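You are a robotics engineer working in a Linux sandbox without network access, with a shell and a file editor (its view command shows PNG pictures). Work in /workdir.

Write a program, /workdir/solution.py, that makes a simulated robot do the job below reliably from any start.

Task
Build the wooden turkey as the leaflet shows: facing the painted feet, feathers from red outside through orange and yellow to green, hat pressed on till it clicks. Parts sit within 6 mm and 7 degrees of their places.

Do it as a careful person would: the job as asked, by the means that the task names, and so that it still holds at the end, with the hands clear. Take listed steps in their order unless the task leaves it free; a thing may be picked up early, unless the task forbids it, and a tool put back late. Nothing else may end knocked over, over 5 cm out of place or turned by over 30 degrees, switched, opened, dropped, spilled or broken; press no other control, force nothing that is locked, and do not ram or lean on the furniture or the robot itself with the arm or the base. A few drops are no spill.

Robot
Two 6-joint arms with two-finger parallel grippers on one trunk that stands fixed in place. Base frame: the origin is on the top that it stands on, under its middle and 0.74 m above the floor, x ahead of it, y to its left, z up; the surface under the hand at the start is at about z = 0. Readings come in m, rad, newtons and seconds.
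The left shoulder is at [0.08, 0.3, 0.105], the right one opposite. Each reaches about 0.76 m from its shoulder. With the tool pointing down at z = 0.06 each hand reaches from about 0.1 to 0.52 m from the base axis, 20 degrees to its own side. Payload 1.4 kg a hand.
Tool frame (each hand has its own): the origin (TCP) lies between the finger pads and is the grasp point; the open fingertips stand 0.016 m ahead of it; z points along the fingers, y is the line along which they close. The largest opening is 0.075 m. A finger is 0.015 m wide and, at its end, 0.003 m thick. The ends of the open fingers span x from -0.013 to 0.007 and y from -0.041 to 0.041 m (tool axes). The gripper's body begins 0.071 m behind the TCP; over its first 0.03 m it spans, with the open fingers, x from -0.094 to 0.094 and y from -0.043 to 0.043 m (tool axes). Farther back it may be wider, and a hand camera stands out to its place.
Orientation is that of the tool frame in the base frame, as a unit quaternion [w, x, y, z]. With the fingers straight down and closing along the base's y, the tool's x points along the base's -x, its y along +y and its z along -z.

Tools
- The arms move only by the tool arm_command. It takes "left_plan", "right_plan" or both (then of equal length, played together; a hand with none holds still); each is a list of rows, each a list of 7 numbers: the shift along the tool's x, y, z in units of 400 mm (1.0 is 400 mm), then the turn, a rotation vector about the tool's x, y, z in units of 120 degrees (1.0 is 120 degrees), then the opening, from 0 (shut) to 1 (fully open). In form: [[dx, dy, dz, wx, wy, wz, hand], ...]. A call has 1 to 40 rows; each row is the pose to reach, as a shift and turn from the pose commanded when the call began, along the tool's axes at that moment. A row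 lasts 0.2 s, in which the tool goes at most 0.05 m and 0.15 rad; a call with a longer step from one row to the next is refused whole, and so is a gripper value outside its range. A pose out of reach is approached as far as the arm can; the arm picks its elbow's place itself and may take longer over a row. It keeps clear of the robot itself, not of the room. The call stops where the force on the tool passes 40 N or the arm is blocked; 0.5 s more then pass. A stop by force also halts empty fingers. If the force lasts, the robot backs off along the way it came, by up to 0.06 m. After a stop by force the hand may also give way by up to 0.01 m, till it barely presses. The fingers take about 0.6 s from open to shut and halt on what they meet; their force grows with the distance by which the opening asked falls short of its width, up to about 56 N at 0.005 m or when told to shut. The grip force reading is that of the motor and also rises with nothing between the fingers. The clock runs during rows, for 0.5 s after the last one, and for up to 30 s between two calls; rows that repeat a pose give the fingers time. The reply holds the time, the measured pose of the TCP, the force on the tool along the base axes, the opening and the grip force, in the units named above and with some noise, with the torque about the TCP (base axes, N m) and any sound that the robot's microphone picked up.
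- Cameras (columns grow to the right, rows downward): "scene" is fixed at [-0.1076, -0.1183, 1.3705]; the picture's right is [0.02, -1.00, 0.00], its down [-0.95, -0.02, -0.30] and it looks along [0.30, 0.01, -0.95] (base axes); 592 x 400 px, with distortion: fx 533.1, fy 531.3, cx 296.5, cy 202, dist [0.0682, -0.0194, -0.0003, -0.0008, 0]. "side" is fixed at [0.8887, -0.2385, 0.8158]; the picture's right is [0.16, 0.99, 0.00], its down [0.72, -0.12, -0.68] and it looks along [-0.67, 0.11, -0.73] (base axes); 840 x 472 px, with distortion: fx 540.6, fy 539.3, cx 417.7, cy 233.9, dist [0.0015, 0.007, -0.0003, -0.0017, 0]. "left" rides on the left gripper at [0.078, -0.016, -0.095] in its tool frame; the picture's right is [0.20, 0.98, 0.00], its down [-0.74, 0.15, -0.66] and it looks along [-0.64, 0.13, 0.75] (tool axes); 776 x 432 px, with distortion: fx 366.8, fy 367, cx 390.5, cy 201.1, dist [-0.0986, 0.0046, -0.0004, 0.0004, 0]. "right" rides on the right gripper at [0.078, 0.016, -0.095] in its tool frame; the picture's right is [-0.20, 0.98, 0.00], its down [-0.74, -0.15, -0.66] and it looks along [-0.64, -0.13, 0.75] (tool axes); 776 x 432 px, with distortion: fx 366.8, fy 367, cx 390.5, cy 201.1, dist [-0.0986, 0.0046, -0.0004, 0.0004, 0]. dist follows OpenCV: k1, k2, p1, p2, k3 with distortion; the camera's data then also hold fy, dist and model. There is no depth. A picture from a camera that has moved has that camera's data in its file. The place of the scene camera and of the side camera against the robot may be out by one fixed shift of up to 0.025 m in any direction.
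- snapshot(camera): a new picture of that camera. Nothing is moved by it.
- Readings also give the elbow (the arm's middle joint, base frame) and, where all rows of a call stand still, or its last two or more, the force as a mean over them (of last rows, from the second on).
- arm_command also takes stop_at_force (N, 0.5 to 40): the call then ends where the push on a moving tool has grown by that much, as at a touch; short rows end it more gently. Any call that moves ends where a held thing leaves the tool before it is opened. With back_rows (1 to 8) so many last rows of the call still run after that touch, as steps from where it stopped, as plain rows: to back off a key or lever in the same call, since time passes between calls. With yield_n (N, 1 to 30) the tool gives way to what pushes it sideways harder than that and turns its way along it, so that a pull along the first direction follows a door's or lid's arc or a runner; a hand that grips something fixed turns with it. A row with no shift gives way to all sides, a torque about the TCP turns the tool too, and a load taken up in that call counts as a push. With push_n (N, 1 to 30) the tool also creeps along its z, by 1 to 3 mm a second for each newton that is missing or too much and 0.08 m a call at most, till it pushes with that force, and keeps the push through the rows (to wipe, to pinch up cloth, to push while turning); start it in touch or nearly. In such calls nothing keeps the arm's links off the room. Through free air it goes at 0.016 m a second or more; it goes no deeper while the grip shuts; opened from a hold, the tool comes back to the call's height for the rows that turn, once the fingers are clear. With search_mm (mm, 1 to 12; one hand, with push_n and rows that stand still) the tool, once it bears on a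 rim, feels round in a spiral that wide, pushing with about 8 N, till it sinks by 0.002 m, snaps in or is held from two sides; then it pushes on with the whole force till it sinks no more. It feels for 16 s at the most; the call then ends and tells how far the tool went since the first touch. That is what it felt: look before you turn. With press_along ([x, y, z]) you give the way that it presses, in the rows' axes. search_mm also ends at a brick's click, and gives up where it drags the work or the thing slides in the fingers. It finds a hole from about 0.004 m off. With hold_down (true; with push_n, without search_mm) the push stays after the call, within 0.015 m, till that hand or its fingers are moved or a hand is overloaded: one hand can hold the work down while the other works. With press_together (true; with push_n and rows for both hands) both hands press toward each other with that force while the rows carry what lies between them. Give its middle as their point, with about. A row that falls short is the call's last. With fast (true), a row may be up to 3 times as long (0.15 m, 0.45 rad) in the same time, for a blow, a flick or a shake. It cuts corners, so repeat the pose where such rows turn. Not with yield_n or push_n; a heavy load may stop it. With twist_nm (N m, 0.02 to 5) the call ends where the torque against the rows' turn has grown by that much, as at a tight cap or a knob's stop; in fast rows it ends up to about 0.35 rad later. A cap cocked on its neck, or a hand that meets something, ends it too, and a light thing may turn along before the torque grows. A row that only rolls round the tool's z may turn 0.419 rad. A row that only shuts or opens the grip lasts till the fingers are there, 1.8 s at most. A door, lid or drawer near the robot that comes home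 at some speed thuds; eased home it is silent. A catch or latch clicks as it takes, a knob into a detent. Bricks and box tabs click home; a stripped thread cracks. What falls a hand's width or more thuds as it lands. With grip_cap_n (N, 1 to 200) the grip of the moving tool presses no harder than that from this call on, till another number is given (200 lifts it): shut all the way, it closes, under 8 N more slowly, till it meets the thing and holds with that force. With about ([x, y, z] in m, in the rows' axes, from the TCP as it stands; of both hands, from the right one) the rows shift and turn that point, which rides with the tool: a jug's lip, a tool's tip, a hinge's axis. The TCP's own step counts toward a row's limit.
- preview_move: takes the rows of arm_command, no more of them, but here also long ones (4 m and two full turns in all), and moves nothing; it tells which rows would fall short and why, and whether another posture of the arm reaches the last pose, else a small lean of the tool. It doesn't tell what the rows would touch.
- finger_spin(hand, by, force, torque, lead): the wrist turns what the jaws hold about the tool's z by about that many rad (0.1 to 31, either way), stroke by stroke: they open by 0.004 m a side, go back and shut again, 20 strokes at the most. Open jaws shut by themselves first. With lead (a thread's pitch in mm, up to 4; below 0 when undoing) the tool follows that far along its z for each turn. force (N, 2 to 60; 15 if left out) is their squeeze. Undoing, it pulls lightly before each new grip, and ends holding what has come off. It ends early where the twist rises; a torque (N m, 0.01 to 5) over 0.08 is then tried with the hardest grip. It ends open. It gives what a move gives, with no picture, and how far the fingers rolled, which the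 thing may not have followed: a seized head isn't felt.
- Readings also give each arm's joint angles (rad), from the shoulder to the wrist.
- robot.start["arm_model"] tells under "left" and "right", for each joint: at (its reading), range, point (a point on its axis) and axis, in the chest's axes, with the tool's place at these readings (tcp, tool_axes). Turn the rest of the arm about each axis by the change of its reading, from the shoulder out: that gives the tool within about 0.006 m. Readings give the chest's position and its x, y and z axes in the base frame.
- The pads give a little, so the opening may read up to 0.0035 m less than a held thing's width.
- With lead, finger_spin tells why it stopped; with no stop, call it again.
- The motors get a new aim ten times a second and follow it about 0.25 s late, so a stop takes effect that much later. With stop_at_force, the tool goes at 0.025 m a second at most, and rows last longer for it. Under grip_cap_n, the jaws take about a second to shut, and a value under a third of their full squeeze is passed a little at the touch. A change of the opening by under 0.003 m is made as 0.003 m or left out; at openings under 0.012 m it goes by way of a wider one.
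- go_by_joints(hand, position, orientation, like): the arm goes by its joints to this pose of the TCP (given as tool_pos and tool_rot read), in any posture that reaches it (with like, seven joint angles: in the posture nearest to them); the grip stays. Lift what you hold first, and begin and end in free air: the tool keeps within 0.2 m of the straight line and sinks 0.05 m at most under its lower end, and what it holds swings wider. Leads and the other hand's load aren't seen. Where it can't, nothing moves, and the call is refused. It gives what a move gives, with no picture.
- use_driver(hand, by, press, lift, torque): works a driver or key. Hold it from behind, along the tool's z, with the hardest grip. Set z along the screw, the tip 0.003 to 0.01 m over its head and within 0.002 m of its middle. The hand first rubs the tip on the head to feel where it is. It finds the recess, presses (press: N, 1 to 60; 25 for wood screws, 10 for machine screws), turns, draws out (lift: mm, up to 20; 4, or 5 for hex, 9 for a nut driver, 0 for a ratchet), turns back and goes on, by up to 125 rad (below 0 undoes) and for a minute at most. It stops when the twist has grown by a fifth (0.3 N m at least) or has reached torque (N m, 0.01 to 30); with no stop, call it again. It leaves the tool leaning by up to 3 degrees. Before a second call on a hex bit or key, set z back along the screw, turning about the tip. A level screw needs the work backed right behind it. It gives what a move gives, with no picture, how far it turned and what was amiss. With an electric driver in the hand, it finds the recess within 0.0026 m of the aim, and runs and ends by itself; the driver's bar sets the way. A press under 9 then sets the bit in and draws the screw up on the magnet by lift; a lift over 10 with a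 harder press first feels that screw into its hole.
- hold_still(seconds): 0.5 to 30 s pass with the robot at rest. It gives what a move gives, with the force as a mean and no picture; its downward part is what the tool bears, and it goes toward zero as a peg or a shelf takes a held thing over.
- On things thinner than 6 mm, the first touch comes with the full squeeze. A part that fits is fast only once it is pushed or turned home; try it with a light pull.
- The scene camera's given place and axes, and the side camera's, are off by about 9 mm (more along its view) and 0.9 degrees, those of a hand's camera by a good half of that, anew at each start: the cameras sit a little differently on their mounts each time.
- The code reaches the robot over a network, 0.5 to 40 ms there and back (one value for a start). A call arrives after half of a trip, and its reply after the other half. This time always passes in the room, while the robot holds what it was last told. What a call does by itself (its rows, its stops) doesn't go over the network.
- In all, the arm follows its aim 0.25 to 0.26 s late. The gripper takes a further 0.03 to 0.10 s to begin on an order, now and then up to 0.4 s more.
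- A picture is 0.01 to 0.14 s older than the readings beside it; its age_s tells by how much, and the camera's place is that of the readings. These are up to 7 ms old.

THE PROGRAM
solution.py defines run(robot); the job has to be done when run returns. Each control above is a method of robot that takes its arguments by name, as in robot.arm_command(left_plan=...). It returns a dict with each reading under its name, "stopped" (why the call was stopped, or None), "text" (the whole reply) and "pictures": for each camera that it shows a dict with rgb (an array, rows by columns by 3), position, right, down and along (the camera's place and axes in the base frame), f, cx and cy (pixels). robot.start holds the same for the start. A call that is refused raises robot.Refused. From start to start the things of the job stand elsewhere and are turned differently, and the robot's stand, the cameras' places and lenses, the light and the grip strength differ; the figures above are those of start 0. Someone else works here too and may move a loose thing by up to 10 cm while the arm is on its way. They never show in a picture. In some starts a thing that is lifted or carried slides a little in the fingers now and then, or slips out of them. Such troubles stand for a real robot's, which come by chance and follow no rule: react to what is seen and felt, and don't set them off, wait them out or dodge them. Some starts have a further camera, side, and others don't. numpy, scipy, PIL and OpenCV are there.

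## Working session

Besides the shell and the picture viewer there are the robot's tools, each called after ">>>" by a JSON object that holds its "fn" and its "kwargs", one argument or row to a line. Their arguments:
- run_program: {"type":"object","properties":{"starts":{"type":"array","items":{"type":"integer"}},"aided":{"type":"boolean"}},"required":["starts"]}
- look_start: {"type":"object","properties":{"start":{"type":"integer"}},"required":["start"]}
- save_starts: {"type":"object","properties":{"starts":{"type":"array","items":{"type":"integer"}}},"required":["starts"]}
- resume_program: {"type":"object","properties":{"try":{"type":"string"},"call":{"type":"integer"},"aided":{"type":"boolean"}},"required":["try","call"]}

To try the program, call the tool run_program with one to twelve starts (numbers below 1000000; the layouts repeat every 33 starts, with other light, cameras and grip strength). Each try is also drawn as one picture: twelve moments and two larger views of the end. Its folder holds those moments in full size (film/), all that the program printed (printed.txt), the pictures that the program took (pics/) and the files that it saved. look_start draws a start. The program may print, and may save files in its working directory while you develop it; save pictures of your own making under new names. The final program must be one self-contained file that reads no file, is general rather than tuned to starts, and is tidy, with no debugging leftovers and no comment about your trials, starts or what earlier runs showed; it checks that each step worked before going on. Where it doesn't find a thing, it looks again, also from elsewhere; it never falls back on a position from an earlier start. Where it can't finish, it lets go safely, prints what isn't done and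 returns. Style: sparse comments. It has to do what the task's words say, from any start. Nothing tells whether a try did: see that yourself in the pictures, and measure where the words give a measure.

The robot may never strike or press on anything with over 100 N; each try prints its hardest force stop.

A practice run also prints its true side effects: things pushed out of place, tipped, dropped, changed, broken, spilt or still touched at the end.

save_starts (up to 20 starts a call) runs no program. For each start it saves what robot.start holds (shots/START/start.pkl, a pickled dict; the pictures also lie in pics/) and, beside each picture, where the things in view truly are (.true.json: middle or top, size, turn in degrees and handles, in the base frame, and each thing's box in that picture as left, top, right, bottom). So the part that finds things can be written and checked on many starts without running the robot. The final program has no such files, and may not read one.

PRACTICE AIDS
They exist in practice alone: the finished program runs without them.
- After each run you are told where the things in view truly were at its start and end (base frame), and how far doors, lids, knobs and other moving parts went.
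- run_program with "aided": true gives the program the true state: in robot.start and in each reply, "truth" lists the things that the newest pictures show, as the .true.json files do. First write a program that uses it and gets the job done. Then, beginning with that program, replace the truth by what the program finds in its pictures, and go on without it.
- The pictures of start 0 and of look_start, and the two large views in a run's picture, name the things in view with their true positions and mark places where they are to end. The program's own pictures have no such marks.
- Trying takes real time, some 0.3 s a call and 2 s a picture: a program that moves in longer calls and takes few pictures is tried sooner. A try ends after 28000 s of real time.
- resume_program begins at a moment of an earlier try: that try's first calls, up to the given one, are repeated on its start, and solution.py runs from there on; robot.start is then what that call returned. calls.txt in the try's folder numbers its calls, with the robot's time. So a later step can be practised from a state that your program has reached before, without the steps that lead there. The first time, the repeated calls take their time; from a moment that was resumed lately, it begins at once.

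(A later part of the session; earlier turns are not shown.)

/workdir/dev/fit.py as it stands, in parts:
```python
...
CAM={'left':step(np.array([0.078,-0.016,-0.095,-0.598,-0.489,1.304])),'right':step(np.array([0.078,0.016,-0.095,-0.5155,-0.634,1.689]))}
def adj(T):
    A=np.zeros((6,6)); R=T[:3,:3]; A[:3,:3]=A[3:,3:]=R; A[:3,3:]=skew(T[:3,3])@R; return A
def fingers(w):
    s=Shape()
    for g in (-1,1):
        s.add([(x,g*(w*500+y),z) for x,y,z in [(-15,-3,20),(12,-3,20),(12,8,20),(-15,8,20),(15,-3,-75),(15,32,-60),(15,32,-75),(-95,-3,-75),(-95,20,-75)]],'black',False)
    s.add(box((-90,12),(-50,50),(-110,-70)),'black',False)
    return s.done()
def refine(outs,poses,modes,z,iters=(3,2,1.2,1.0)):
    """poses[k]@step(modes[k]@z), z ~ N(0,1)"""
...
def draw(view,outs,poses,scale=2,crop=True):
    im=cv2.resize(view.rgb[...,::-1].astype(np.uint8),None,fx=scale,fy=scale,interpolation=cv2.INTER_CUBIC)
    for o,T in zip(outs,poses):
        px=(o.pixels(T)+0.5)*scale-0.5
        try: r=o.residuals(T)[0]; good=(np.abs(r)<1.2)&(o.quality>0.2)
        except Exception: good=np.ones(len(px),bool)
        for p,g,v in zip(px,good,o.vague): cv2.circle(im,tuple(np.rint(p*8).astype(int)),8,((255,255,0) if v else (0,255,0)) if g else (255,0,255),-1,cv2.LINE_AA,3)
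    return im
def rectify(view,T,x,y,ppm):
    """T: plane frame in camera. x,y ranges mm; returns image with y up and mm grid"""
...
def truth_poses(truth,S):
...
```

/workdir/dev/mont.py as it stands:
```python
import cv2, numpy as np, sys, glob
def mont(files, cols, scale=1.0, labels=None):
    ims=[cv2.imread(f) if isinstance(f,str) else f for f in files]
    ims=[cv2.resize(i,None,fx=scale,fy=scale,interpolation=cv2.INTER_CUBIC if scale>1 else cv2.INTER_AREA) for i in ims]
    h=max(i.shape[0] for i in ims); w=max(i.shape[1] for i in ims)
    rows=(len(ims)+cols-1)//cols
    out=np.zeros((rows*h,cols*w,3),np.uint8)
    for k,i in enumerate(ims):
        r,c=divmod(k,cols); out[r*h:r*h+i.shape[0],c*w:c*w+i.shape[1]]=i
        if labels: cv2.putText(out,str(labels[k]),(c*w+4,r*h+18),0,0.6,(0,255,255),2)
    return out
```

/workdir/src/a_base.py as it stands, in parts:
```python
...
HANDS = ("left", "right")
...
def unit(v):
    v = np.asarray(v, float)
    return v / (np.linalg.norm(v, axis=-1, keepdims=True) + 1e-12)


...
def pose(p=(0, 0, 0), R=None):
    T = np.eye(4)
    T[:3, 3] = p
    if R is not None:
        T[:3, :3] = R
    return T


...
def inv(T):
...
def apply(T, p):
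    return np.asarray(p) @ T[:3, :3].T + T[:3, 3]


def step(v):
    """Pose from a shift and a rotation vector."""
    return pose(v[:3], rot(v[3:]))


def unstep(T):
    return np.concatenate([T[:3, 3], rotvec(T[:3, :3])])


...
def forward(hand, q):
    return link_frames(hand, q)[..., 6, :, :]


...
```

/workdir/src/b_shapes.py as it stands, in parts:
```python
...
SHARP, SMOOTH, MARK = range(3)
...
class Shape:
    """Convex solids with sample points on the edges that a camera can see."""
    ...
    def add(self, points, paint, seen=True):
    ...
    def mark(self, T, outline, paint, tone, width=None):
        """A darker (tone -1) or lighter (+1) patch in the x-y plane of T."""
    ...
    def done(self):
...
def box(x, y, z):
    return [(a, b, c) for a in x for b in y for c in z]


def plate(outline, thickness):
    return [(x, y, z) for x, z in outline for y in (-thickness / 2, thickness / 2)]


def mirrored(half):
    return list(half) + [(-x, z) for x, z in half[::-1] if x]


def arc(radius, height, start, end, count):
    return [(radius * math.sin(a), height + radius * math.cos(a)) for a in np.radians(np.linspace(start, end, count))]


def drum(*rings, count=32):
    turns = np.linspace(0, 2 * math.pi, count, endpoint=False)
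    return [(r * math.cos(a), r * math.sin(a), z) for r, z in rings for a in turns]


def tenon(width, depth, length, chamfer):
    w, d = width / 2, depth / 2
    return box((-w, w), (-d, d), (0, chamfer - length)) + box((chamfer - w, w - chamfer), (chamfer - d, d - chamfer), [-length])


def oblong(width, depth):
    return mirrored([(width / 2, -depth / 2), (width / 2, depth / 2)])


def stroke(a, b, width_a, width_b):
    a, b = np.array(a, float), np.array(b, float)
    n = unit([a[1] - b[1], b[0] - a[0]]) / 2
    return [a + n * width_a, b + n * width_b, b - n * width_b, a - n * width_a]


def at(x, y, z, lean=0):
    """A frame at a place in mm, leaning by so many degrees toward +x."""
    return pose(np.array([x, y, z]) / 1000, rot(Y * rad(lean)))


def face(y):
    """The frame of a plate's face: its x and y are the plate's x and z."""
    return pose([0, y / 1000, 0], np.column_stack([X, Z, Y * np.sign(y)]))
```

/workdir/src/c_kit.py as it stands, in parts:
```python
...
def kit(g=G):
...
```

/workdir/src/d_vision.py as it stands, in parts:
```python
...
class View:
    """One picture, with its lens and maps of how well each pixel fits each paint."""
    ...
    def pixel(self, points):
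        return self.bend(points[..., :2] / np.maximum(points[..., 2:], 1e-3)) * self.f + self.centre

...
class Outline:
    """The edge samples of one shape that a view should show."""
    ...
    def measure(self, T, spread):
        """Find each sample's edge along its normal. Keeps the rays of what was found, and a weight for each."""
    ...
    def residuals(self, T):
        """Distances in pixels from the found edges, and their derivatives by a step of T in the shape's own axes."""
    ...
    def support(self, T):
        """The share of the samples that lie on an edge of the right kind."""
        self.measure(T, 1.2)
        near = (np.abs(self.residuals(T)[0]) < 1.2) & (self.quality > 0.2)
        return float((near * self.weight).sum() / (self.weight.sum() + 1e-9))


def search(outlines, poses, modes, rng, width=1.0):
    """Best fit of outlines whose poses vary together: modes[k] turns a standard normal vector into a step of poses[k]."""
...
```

View /workdir/dev/005_start16.png

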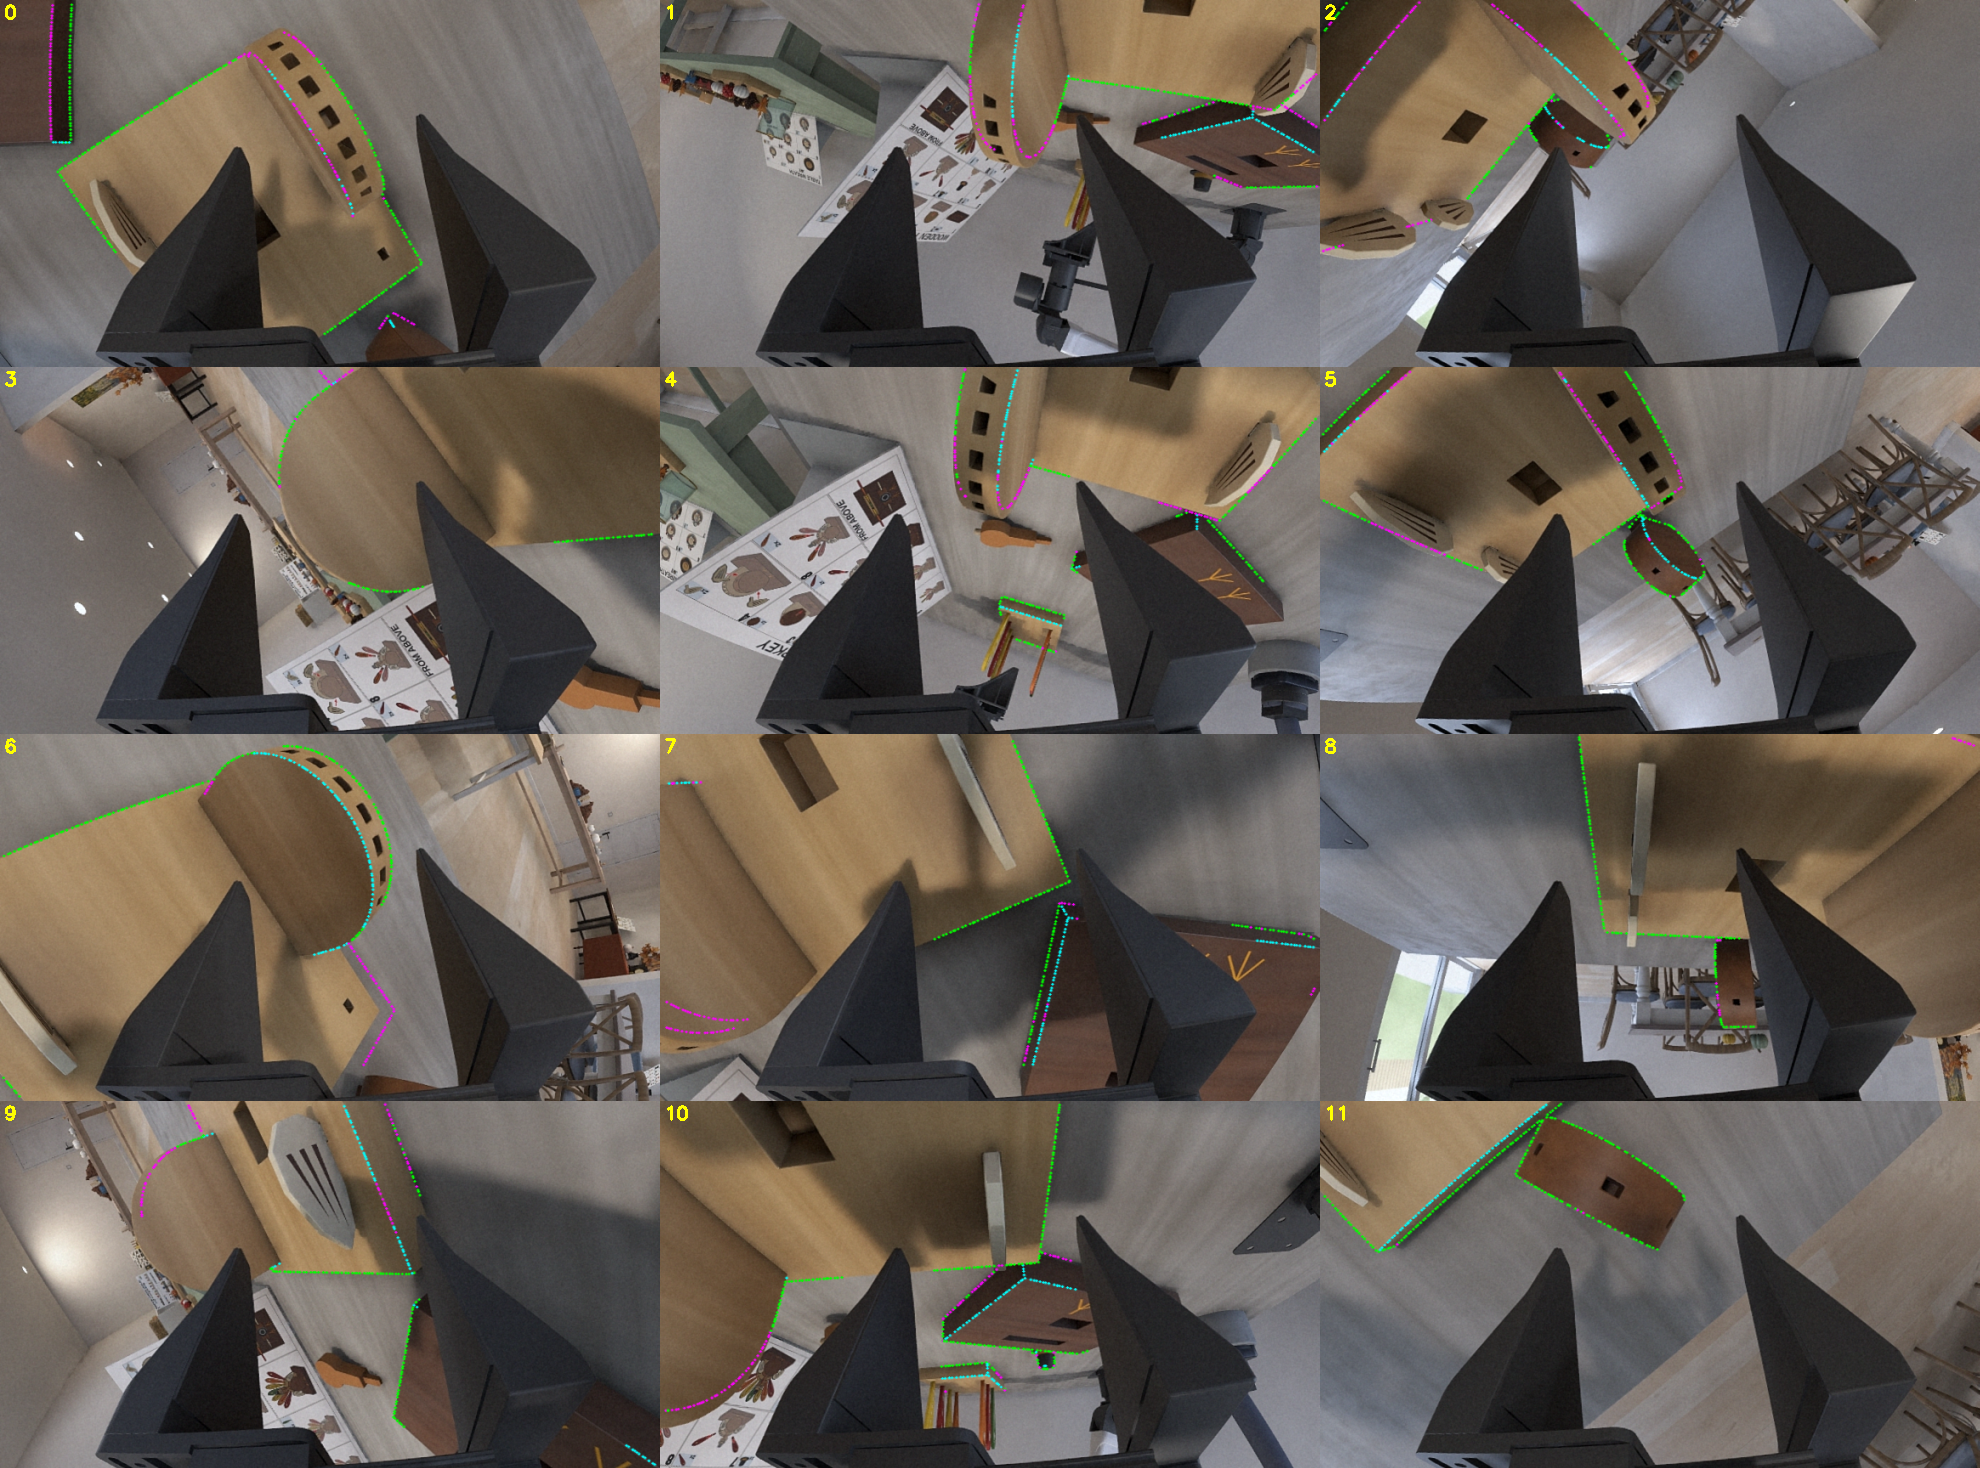

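```bash
cd /workdir/dev; cat > t4.py <<'E'
from fit import *
S=c_kit.kit(); cams=pickle.load(open('cams.pkl','rb'))
Ds={r:pickle.load(open(f'/workdir/runs/{r}/shots.pkl','rb')) for r in ['005_start16','005_start4']}
def R(run,k,name,plane,x,y,ppm,j=0):
    D=Ds[run]; s=D['shots'][k]; v=View('x',s['pic'],np.array([0.05,0.05,4.9,1]))
    T=[T for n,T in truth_poses(D['truth'],S) if n==name][j]
    return rectify(v,inv(cams[run,k])@T@plane,x,y,ppm)
A,B='005_start16','005_start4'
ims=[R(B,5,'stand',at(0,0,26),(-60,60),(-85,60),5),R(A,16,'rack',at(0,0,26),(-120,120),(-105,105),3),
 R(A,9,'tail',face(-12),(-75,75),(-10,110),5),R(A,9,'wing',face(3),(-45,45),(-10,45),8),R(A,14,'head',face(13),(-30,30),(-30,85),6),R(A,23,'feather',face(-3),(-30,30),(-5,130),5,5)]
cv2.imwrite('a.png',mont(ims,3))
E
python3 t4.py
```

```text
(no output)
```

View /workdir/dev/a.png

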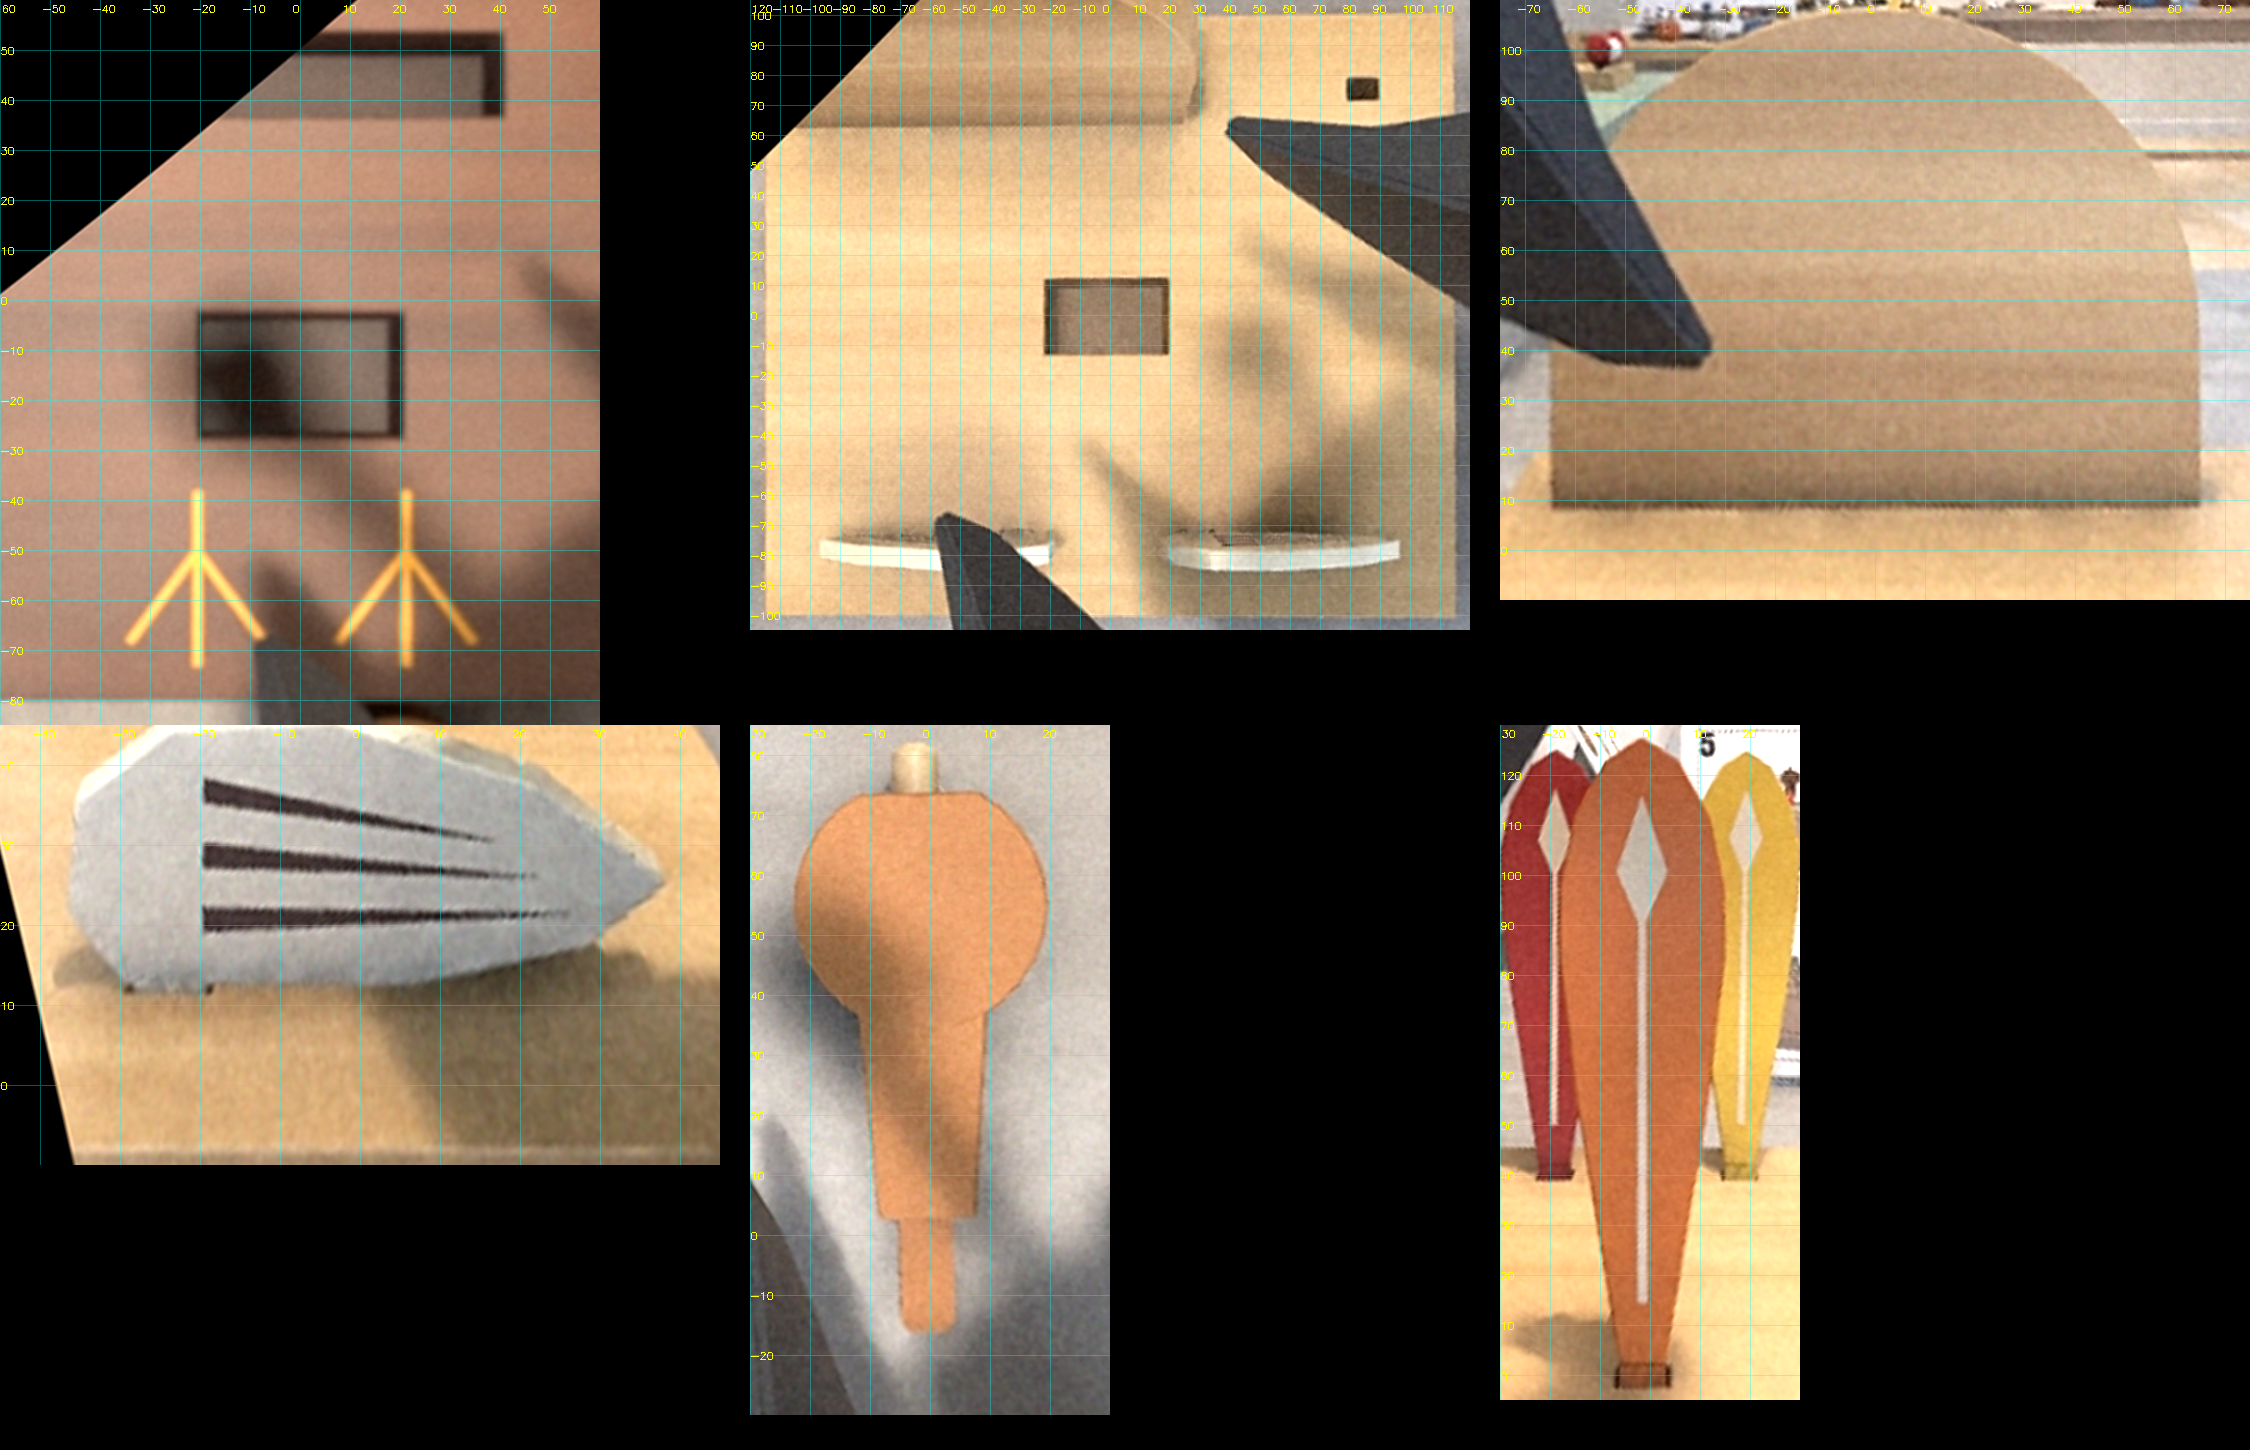

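```bash
cd /workdir/dev; cat > pkit.py <<'E'
import sys; sys.path.insert(0,'/workdir/src')
from b_shapes import *
G=dict(
 stand=dict(ty=45,tw=81.5,td=17,by=-15,bw=41.2,bd=25.2,fx=21,f0=-38,f1=-50,f2=-73.5,ftx=13.5,fty=-68.5,fw=2.5,X=100,Y=80,H=26),
 rack=dict(bx=-1,by=0,bw=41.2,bd=25.2,hx=85,hy=75,hw=11,hd=8,X=115,Y=100,H=26),
 quiver=dict(X=105,Y=65,H=22),
 tail=dict(r=65,c=35,t=24,a1=18,a2=36,a3=54,sw=11,sd=7.5,tw=80,td=16),
 body=dict(r=50,c=42,t=36,tw=40,td=24,tl=14,a=58,sw=11,sd=7.5,hw=11,hd=9),
 hat=dict(rb=22,hb=3,r0=14,r1=12,h=30,b1=10),
 head=dict(r=21,c=52.5,top=70.7,t=16,n0=8,n1=10.7,pr=4,ph=80,tw=9.5,td=8,tl=19.5,ex=8.5,ez=58,er=5),
 wing=dict(x0=-5,x1=-10,z1=4.5,x2=-12.5,z2=10.5,x3=-11,z3=22.5,x4=0,z4=31.5,x5=27,z5=31.6,x6=45,z6=25,x7=62,z7=13,x8=53,z8=4.8,x9=30,t=6,pw=10,pl=21,
    s=5,a0=23,a1=25.8,ax=42,az=18,b0=14.7,b1=17.7,bx=47,bz=13.6,c0=6.5,c1=9.7,cx=51,cz=9),
 feather=dict(x0=5,x1=14,z1=60,x2=16.2,z2=80,x3=16.4,z3=95,x4=13.2,z4=110,x5=8,z5=120,z6=124,t=6,qw=10,ql=18,r0=12,rw=2,d0=88,d1=98.5,d2=114,dw=5))
def stand(g):
    s=Shape().add(box((-g['X'],g['X']),(-g['Y'],g['Y']),(0,g['H'])),'stand')
    s.mark(at(0,g['ty'],g['H']),oblong(g['tw'],g['td']),'stand',-1).mark(at(0,g['by'],g['H']),oblong(g['bw'],g['bd']),'stand',-1)
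    for x in (-g['fx'],g['fx']):
        w=g['fw']
        s.mark(at(x,0,g['H']),stroke((0,g['f0']),(0,g['f1']+2),w,w),'stand',1).mark(at(x,0,g['H']),stroke((0,g['f1']-6),(0,g['f2']),w,w),'stand',1)
        for k in (-1,1):
            a=np.array([0,g['f1']]); b=np.array([k*g['ftx'],g['fty']])
            s.mark(at(x,0,g['H']),stroke(a+0.3*(b-a),b,w,w),'stand',1)
    return s.done()
def rack(g):
    s=Shape().add(box((-g['X'],g['X']),(-g['Y'],g['Y']),(0,g['H'])),'pine')
    return s.mark(at(g['bx'],g['by'],g['H']),oblong(g['bw'],g['bd']),'pine',-1).mark(at(g['hx'],g['hy'],g['H']),oblong(g['hw'],g['hd']),'pine',-1).done()
def quiver(g): return Shape().add(box((-g['X'],g['X']),(-g['Y'],g['Y']),(0,g['H'])),'pine').done()
def tail(g):
    s=Shape().add(plate([(g['r'],0),(-g['r'],0)]+arc(g['r'],g['c'],-90,90,41),g['t']),'pine').add(tenon(g['tw'],g['td'],14,1),'pine')
    for a in (0,g['a1'],g['a2'],g['a3'],-g['a1'],-g['a2'],-g['a3']):
        s.mark(at(0,0,g['c'],a)@at(0,0,g['r']),oblong(g['sw'],g['sd']),'pine',-1)
    return s.done()
def body(g):
    a=math.degrees(math.acos(-g['c']/g['r']))
    s=Shape().add(plate(arc(g['r'],g['c'],-a,a,61),g['t']),'body').add(tenon(g['tw'],g['td'],g['tl'],1),'body')
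    for a in (g['a'],-g['a']): s.mark(at(0,0,g['c'],a)@at(0,0,g['r']),oblong(g['sw'],g['sd']),'body',-1)
    return s.mark(at(0,0,g['c']+g['r']),oblong(g['hw'],g['hd']),'body',-1).done()
def hat(g):
    s=Shape().add(drum((g['rb'],0),(g['rb'],g['hb'])),'black').add(drum((g['r0'],g['hb']),(g['r1'],g['h'])),'black')
    return s.done()
def head(g):
    a=math.degrees(math.acos((g['top']-g['c'])/g['r']))
    s=Shape().add(plate(arc(g['r'],g['c'],a,360-a,31),g['t']),'head').add(plate(mirrored([(g['n0'],0),(g['n1'],35)]),g['t']),'head')
    s.add(tenon(g['tw'],g['td'],g['tl'],1),'head').add(drum((g['pr'],g['top']),(g['pr'],g['ph']),count=16),'wing')
    for k in (-1,1): s.mark(face(-g['t']/2),np.array(arc(g['er'],g['ez'],0,330,12))+[k*g['ex'],0],'head',1,2.5)
    return s.done()
def wing(g):
    s=Shape().add(plate([(g['x0'],0),(g['x9'],0)]+[(g[f'x{i}'],g[f'z{i}']) for i in range(1,9)],g['t']),'wing').add(tenon(g['pw'],g['t'],g['pl'],1),'wing')
    for y in (-1,1):
        for c in 'abc':
            a,b,t=np.array([(g['s'],g[c+'0']),(g['s'],g[c+'1']),(g[c+'x'],g[c+'z'])])
            s.mark(face(y*g['t']/2),[a,b,t],'wing',-1,2)
    return s.done()
def feather(g,paint='orange'):
    s=Shape().add(plate(mirrored([(g['x0'],0)]+[(g[f'x{i}'],g[f'z{i}']) for i in range(1,6)]+[(0,g['z6'])]),g['t']),paint).add(tenon(g['qw'],g['t'],g['ql'],1),paint)
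    for y in (-1,1):
        s.mark(face(y*g['t']/2),stroke((0,g['r0']),(0,g['d0']),g['rw'],g['rw']),paint,1)
        s.mark(face(y*g['t']/2),mirrored([(0,g['d0']),(g['dw'],g['d1']),(0,g['d2'])]),paint,1,4)
    return s.done()
def make(n,G):
    if n in('red','orange','yellow','green'): return feather(G['feather'],n)
    return globals()[n](G[n])
def group(n): return 'feather' if n in('red','orange','yellow','green') else n
ALL=['stand','rack','quiver','tail','body','hat','head','wing','red','orange','yellow','green']
E
cat > ba.py <<'E'
from fit import *
import pkit, copy, os
from scipy.spatial import cKDTree
G=pickle.load(open('G.pkl','rb')) if os.path.exists('G.pkl') else pkit.G
S={n:pkit.make(n,G) for n in pkit.ALL}
cams=pickle.load(open('cams.pkl','rb'))
# variables: poses dict id->T with prior (T0, sigma)
P={};P0={};SG={}; pics=[]
def var(i,T,s): P[i]=T;P0[i]=T;SG[i]=np.array(s,float)
def lock(v,n,T,scene,sig):
    o=Outline(v,S[n],T,scene(T))
    if len(o)<8: return T,0
    for f in (1,0.3):
        c=pose(S[n].middle); m=[adj(c)@np.diag(sig)*f]; z=search([o],[T],m,rng); z=refine([o],[T],m,z); T=T@step(m[0]@z)
        o=Outline(v,S[n],T,scene(T))
        if len(o)<8: return T,0
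    return T,o.support(T)
for run in ['005_start16','005_start4']:
    D=pickle.load(open(f'/workdir/runs/{run}/shots.pkl','rb')); things=truth_poses(D['truth'],S)
    bal={h:np.array([0.05,0.05,4.9,1])*0.01 for h in HANDS}
    for j,(n,T) in enumerate(things):
        flat=n in('stand','rack','quiver','body','hat')
        var((run,j),T,[1e-3,1e-3,1e-4,1e-4,1e-4,0.01] if flat and abs(T[2,2])>0.9 else [2e-3]*3+[0.04]*3)
    for k,s in enumerate(D['shots']):
        if (run,k) not in cams: continue
        h=s['cam']; v=View(h,s['pic'],bal[h]); var((run,'c',k),cams[run,k],[0.01]*3+[0.05]*3)
        pics.append(dict(v=v,cam=(run,'c',k),things=[(n,(run,j)) for j,(n,T) in enumerate(things)],fg=[(fingers(s['last'][h+'_gripper_width']),inv(CAM[h]))],h=h,s=s))
# held parts seen by the other hand
for run,items in [('007_start16',[(5,'wing'),(6,'wing'),(7,'wing'),(9,'head'),(11,'head'),(12,'head'),(13,'head'),(14,'head'),(19,'orange'),(20,'orange'),(21,'orange'),(22,'orange'),(17,'orange'),(23,'tail'),(15,'hat')])]:
    D=pickle.load(open(f'/workdir/runs/{run}/shots.pkl','rb')); things=truth_poses(D['truth'],S)
    for k,n in items:
        s=D['shots'][k]; h=s['cam']; v=View(h,s['pic'],np.array([0.05,0.05,4.9,1])*0.3)
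        g=[x for x in D['shots'] if x['tag']==n+'grip'][0]; gh=g['cam']
        T=[T for m,T in things if m==n][1 if n=='orange' else 0]
        F=forward(gh,s['q'][gh]); rel=inv(forward(gh,g['q'][gh]))@T; T=inv(v.given)@F@rel
        own=(fingers(s['last'][h+'_gripper_width']),inv(CAM[h])); oth=fingers(s['last'][gh+'_gripper_width'])
        sc=lambda T:[(S[n],T),own]+([(oth,T@inv(rel))] if gh!=h else [])
        best=max((lock(v,n,T,sc,[0.008]*3+[0.07]*3) for i in range(4)),key=lambda a:a[1])
        print(k,n,round(best[1],2),end='; ')
        var((run,'c',k),np.eye(4),[1e-6]*6); var((run,k),best[0],[0.01]*3+[0.1]*3)
        pics.append(dict(v=v,cam=(run,'c',k),things=[(n,(run,k))],fg=sc(best[0])[1:],h=None))
ids={i:6*j for j,i in enumerate(P)}; pid={}
for g in G:
    for p in G[g]: pid[g,p]=6*len(P)+len(pid)
N=6*len(P)+len(pid)
for it,spread in enumerate([4,4,3,3,2,2,1.5,1.2,1,1]):
    S={n:pkit.make(n,G) for n in pkit.ALL}; dP={}
    for g in G:
        n='orange' if g=='feather' else g; out=[]
        for p in G[g]:
            G2=copy.deepcopy(G); G2[g][p]+=0.01; s2=pkit.make(n,G2)
            key=lambda s:np.hstack([s.points,(s.n1+s.n2)*0.003,np.abs(unit(s.tangent))*0.003,s.kind[:,None]==MARK])
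            j=cKDTree(key(s2)).query(key(S[n]))[1]; d=(s2.points[j]-S[n].points)/0.01
            t=unit(S[n].tangent); d-=t*(d*t).sum(1,keepdims=True); d[np.linalg.norm(d,axis=1)>0.004]=0
            out.append(d)
        dP[g]=np.stack(out,-1)
    H=np.zeros((N,N)); b=np.zeros(N); tot=[];
    for i,o in ids.items():
        w=1/SG[i]**2; H[o:o+6,o:o+6]+=np.diag(w); b[o:o+6]-=w*unstep(inv(P0[i])@P[i])
    for (g,p),o in pid.items(): H[o,o]+=1/1.5**2+2; b[o]-=(G[g][p]-pkit.G[g][p])/1.5**2
    for pc in pics:
        C=inv(P[pc['cam']]); scene=[(S[n],C@P[i]) for n,i in pc['things']]+pc['fg']; pc['outs']=[];pc['poses']=[];pc['names']=[]
        for n,i in pc['things']:
            T=C@P[i]
            if np.linalg.norm(T[:3,3])>0.55: continue
            o=Outline(pc['v'],S[n],T,scene,3)
            if len(o)<8: continue
            o.measure(T,spread); r,J=o.residuals(T); g=pkit.group(n)
            Jp=np.einsum('ni,nip->np',J[:,:3],dP[g][o.index])
            Jf=np.hstack([J,-J@adj(inv(T)),Jp]); ix=np.r_[ids[i]:ids[i]+6,ids[pc['cam']]:ids[pc['cam']]+6,[pid[g,p] for p in G[g]]]
            w=o.quality*o.weight/(1+(r/(0.6*spread))**2)**2/0.5**2
            H[np.ix_(ix,ix)]+=Jf.T@(Jf*w[:,None]); b[ix]+=Jf.T@(w*r); tot.append(r[o.quality>0.2]); pc['outs'].append(o);pc['poses'].append(T);pc['names'].append(n)
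    dx=np.linalg.solve(H,b)
    for i,o in ids.items(): P[i]=P[i]@step(dx[o:o+6])
    for (g,p),o in pid.items(): G[g][p]+=dx[o]
    r=np.concatenate(tot); print(it,len(r),np.median(np.abs(r)).round(3),(np.abs(r)<1).mean().round(3),end=' | ')
sd=np.sqrt(np.diag(np.linalg.inv(H))); print()
for g in G: print(g,' '.join(f"{p}={G[g][p]:.2f}"+('?' if sd[pid[g,p]]>0.2 else '') for p in G[g]))
pickle.dump(G,open('G.pkl','wb'))
for pc in pics:
    if pc['h']: cams[pc['cam'][0],pc['cam'][2]]=P[pc['cam']]
pickle.dump(cams,open('cams.pkl','wb')); pickle.dump(P,open('P.pkl','wb'))
col={}
for pc in pics:
    cv2.imwrite(f"o_{pc['cam'][0][:3]}{pc['cam'][0][9:]}_{pc['cam'][2]}.png",draw(pc['v'],pc['outs'],pc['poses'],2))
E
rm -f G.pkl; time python3 ba.py
python3 -c "
from mont import *
f=['o_00516_0','o_00516_11','o_00516_12','o_00516_9','o_00716_6','o_00716_13','o_00716_19','o_0054_2']
cv2.imwrite('a.png',mont([cv2.imread(x+'.png')[:480,400:1200] for x in f],2))"
```

```text
5 wing 0.73; 6 wing 0.8; 7 wing 0.79; 9 head 0.74; 11 head 0.77; 12 head 0.69; 13 head 0.64; 14 head 0.64; 19 orange 0.95; 20 orange 0.22; 21 orange 0.69; 22 orange 0.9; 17 orange 0.62; 23 tail 0.61; 15 hat 0.5; 0 28294 0.822 0.538 | 1 28529 0.422 0.706 | 2 28487 0.316 0.805 | 3 28531 0.272 0.837 | 4 28365 0.245 0.884 | 5 28414 0.228 0.888 | 6 28246 0.218 0.905 | 7 28161 0.21 0.91 | 8 28092 0.204 0.913 | 9 28149 0.2 0.91 | 
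stand ty=44.87 tw=81.07 td=17.09 by=-15.25 bw=41.01 bd=24.91 fx=20.82 f0=-37.78 f1=-50.04 f2=-72.87 ftx=13.62 fty=-68.20 fw=2.00 X=99.91 Y=79.78 H=23.85
rack bx=-0.03 by=-0.15 bw=41.58 bd=25.53 hx=85.12? hy=74.98 hw=10.66? hd=7.16? X=114.93 Y=100.08 H=25.07
quiver X=105.23 Y=65.01 H=21.59
tail r=64.64 c=34.47? t=23.77 a1=16.92 a2=33.12 a3=49.16 sw=10.14 sd=7.00 tw=80.00? td=16.00?
body r=49.60 c=41.53 t=35.53 tw=39.73 td=23.89 tl=14.06 a=57.01 sw=6.42 sd=6.80 hw=10.19 hd=6.86
hat rb=22.10 hb=2.75 r0=14.63 r1=12.00 h=29.48 b1=10.00?
head r=20.90 c=51.87 top=70.36 t=15.46 n0=7.88 n1=10.63 pr=4.02 ph=78.89 tw=9.01 td=6.11 tl=20.36 ex=7.54 ez=57.06 er=4.71
wing x0=-5.20? x1=-9.70? z1=4.65? x2=-12.80 z2=8.55? x3=-11.92 z3=22.80 x4=0.02 z4=31.76 x5=20.15? z5=32.42 x6=45.80? z6=24.14 x7=61.26 z7=12.36 x8=51.13? z8=4.77 x9=30.11? t=5.95 pw=8.90 pl=20.55 s=3.89 a0=22.89 a1=25.79 ax=49.88? az=15.85 b0=14.84 b1=17.74 bx=55.55? bz=12.30 c0=6.86 c1=9.74 cx=60.12? cz=8.70
feather x0=3.65 x1=13.01 z1=55.91? x2=16.31 z2=82.22? x3=16.33 z3=96.35? x4=13.18 z4=110.45? x5=7.24 z5=121.10 z6=125.94 t=5.77 qw=8.99 ql=15.69? r0=15.80? rw=1.85 d0=86.67? d1=99.36 d2=115.03? dw=5.03
real	0m47.673s
user	0m46.806s
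sys	0m1.142s
```

View /workdir/dev/a.png

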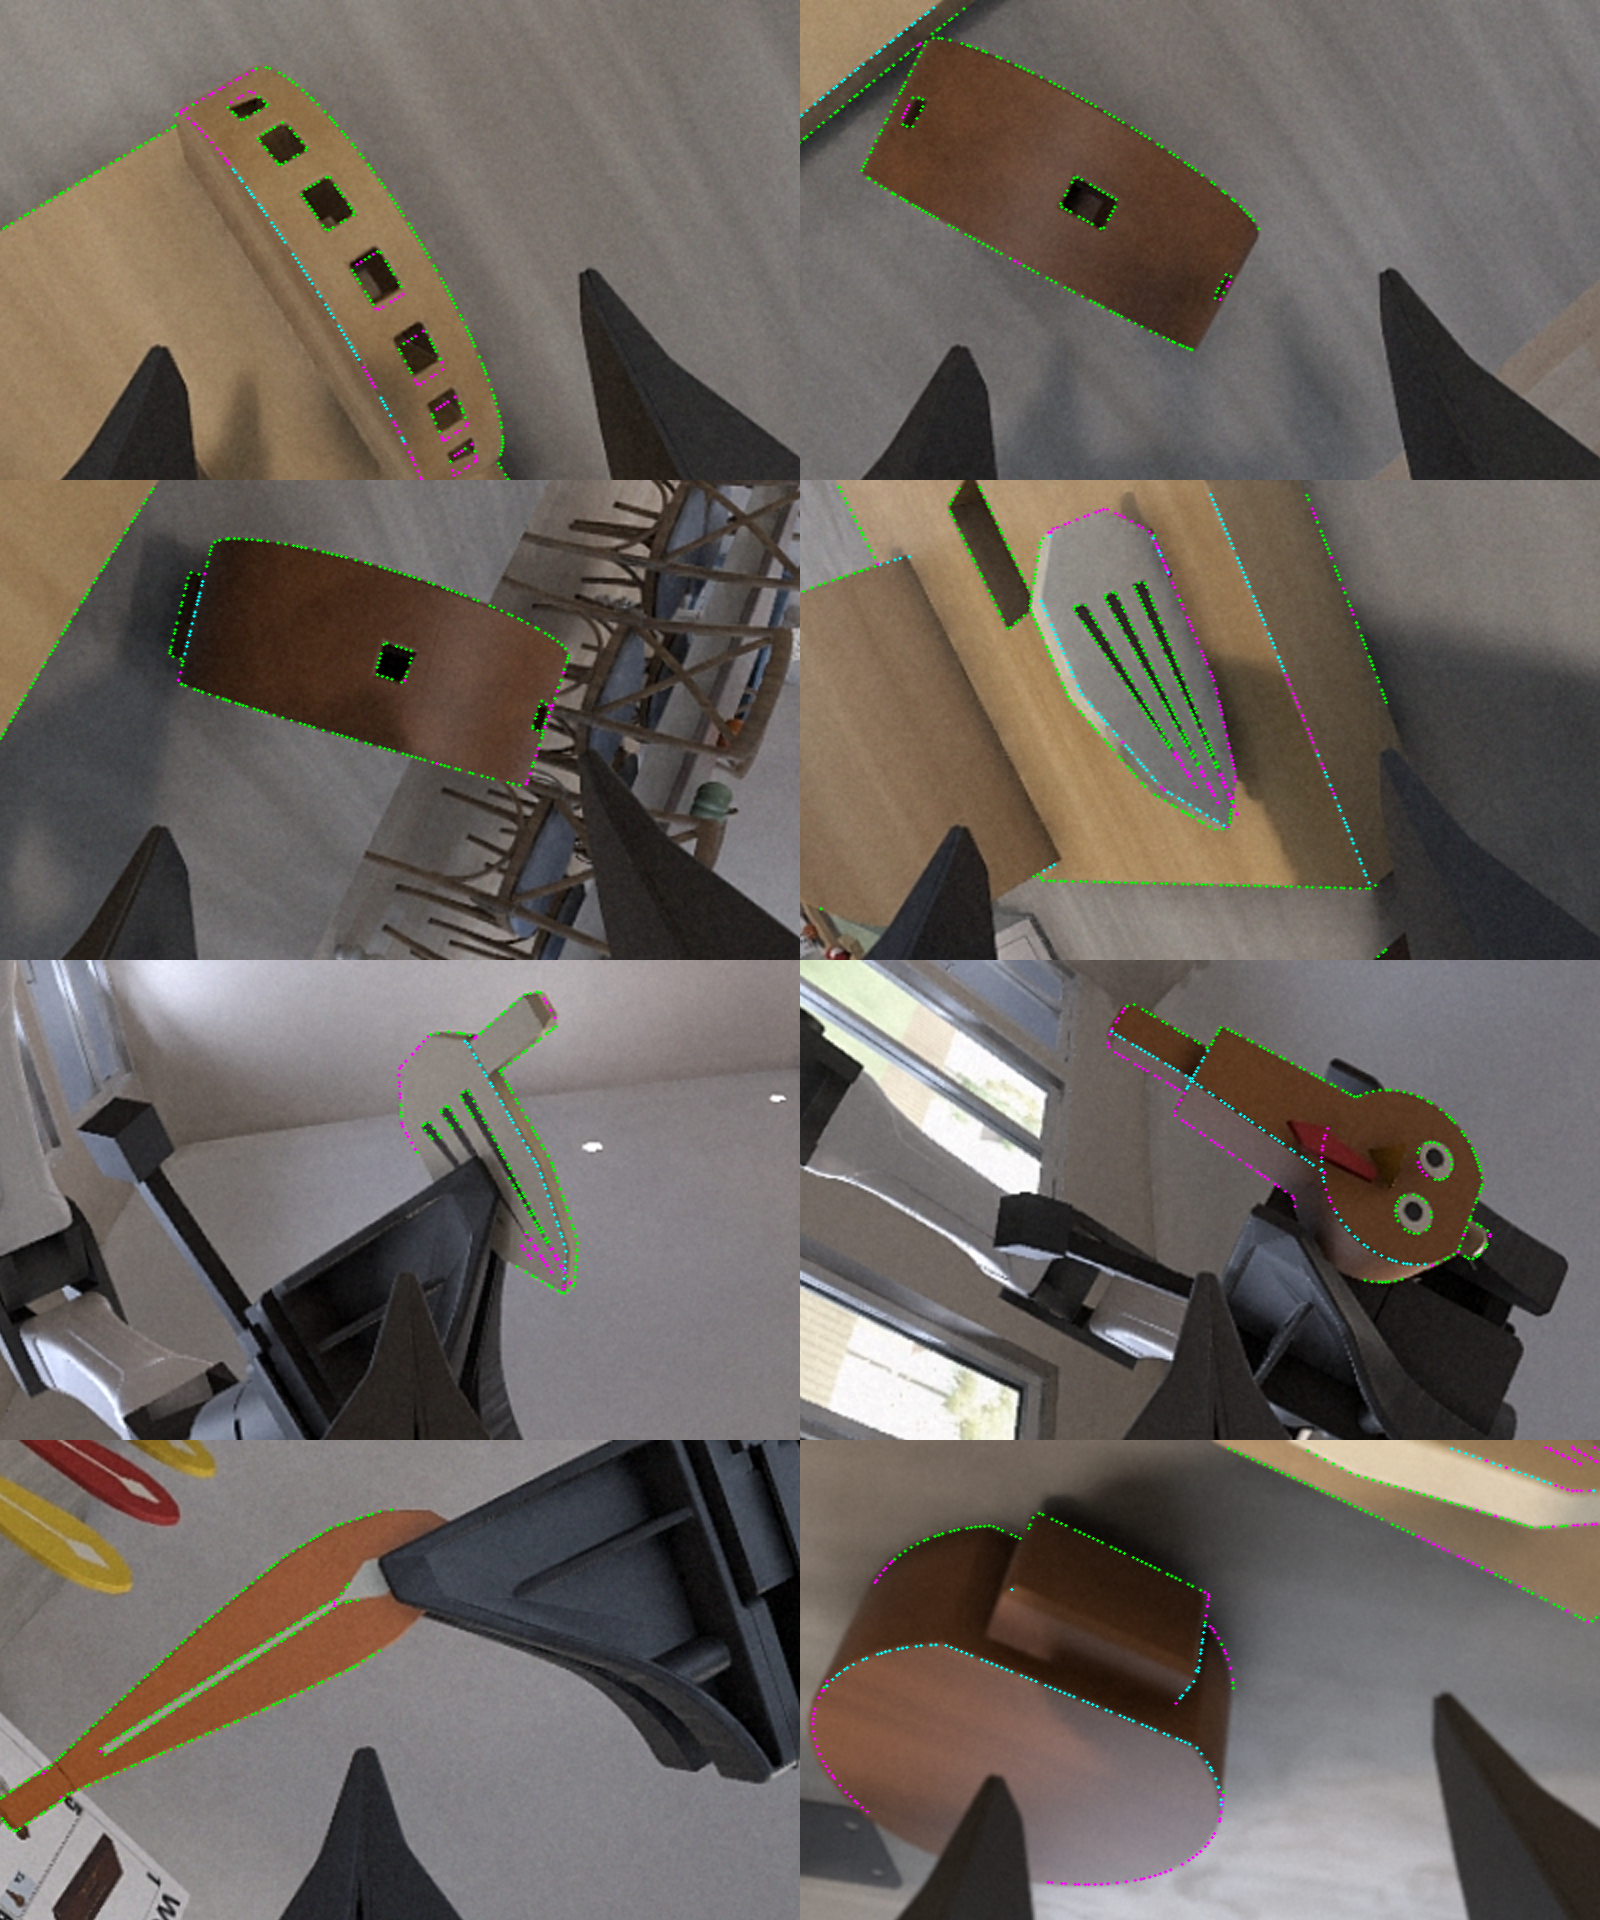

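```bash
cd /workdir/dev; cat > t5.py <<'E'
from fit import *
import pkit
G=pickle.load(open('G.pkl','rb')); P=pickle.load(open('P.pkl','rb')); S={n:pkit.make(n,G) for n in pkit.ALL}
def U(run,k,name,r,c,w,ppm=8,own=False):
    D=pickle.load(open(f'/workdir/runs/{run}/shots.pkl','rb')); v=View('x',D['shots'][k]['pic'],np.array([0.05,0.05,4.9,1]))
    j=[n for n,T in truth_poses(D['truth'],S)].index(name)
    T=inv(P[run,'c',k])@P[run,k if own else j]
    A=np.radians(np.arange(-80,80,0.1)); ys=np.arange(w,-w,-1/ppm)
    a,y=np.meshgrid(A,ys); Q=np.stack([r*np.sin(a),y,c+r*np.cos(a)],-1)/1000
    im=cv2.remap(v.rgb,v.pixel(apply(T,Q)).astype(np.float32),None,cv2.INTER_CUBIC)
    im=np.clip(im*1.8,0,255).astype(np.uint8)[...,::-1].copy()
    for d in range(-75,80,5):
        x=(d+80)*10; im[:14,x]=(255,255,0); im[-14:,x]=(255,255,0); cv2.putText(im,str(d),(x-8,26),0,0.4,(0,255,255),1)
    e=inv(T)[:3,3]; cv2.putText(im,f'{k} eye at {math.degrees(math.atan2(e[0],e[2]-c/1000)):.0f}',(0,60),0,0.6,(0,0,255),2)
    return im
A='005_start16'
ims=[U(A,k,'tail',65,35,10) for k in (0,1,2,4,5)]+[U('007_start16',23,'tail',65,35,10,own=True)]+[U(A,k,'body',50,42,10) for k in (11,12,8)]+[U('005_start4',1,'body',50,42,10)]
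cv2.imwrite('a.png',np.vstack(ims))
E
python3 t5.py
```

```text
(no output)
```

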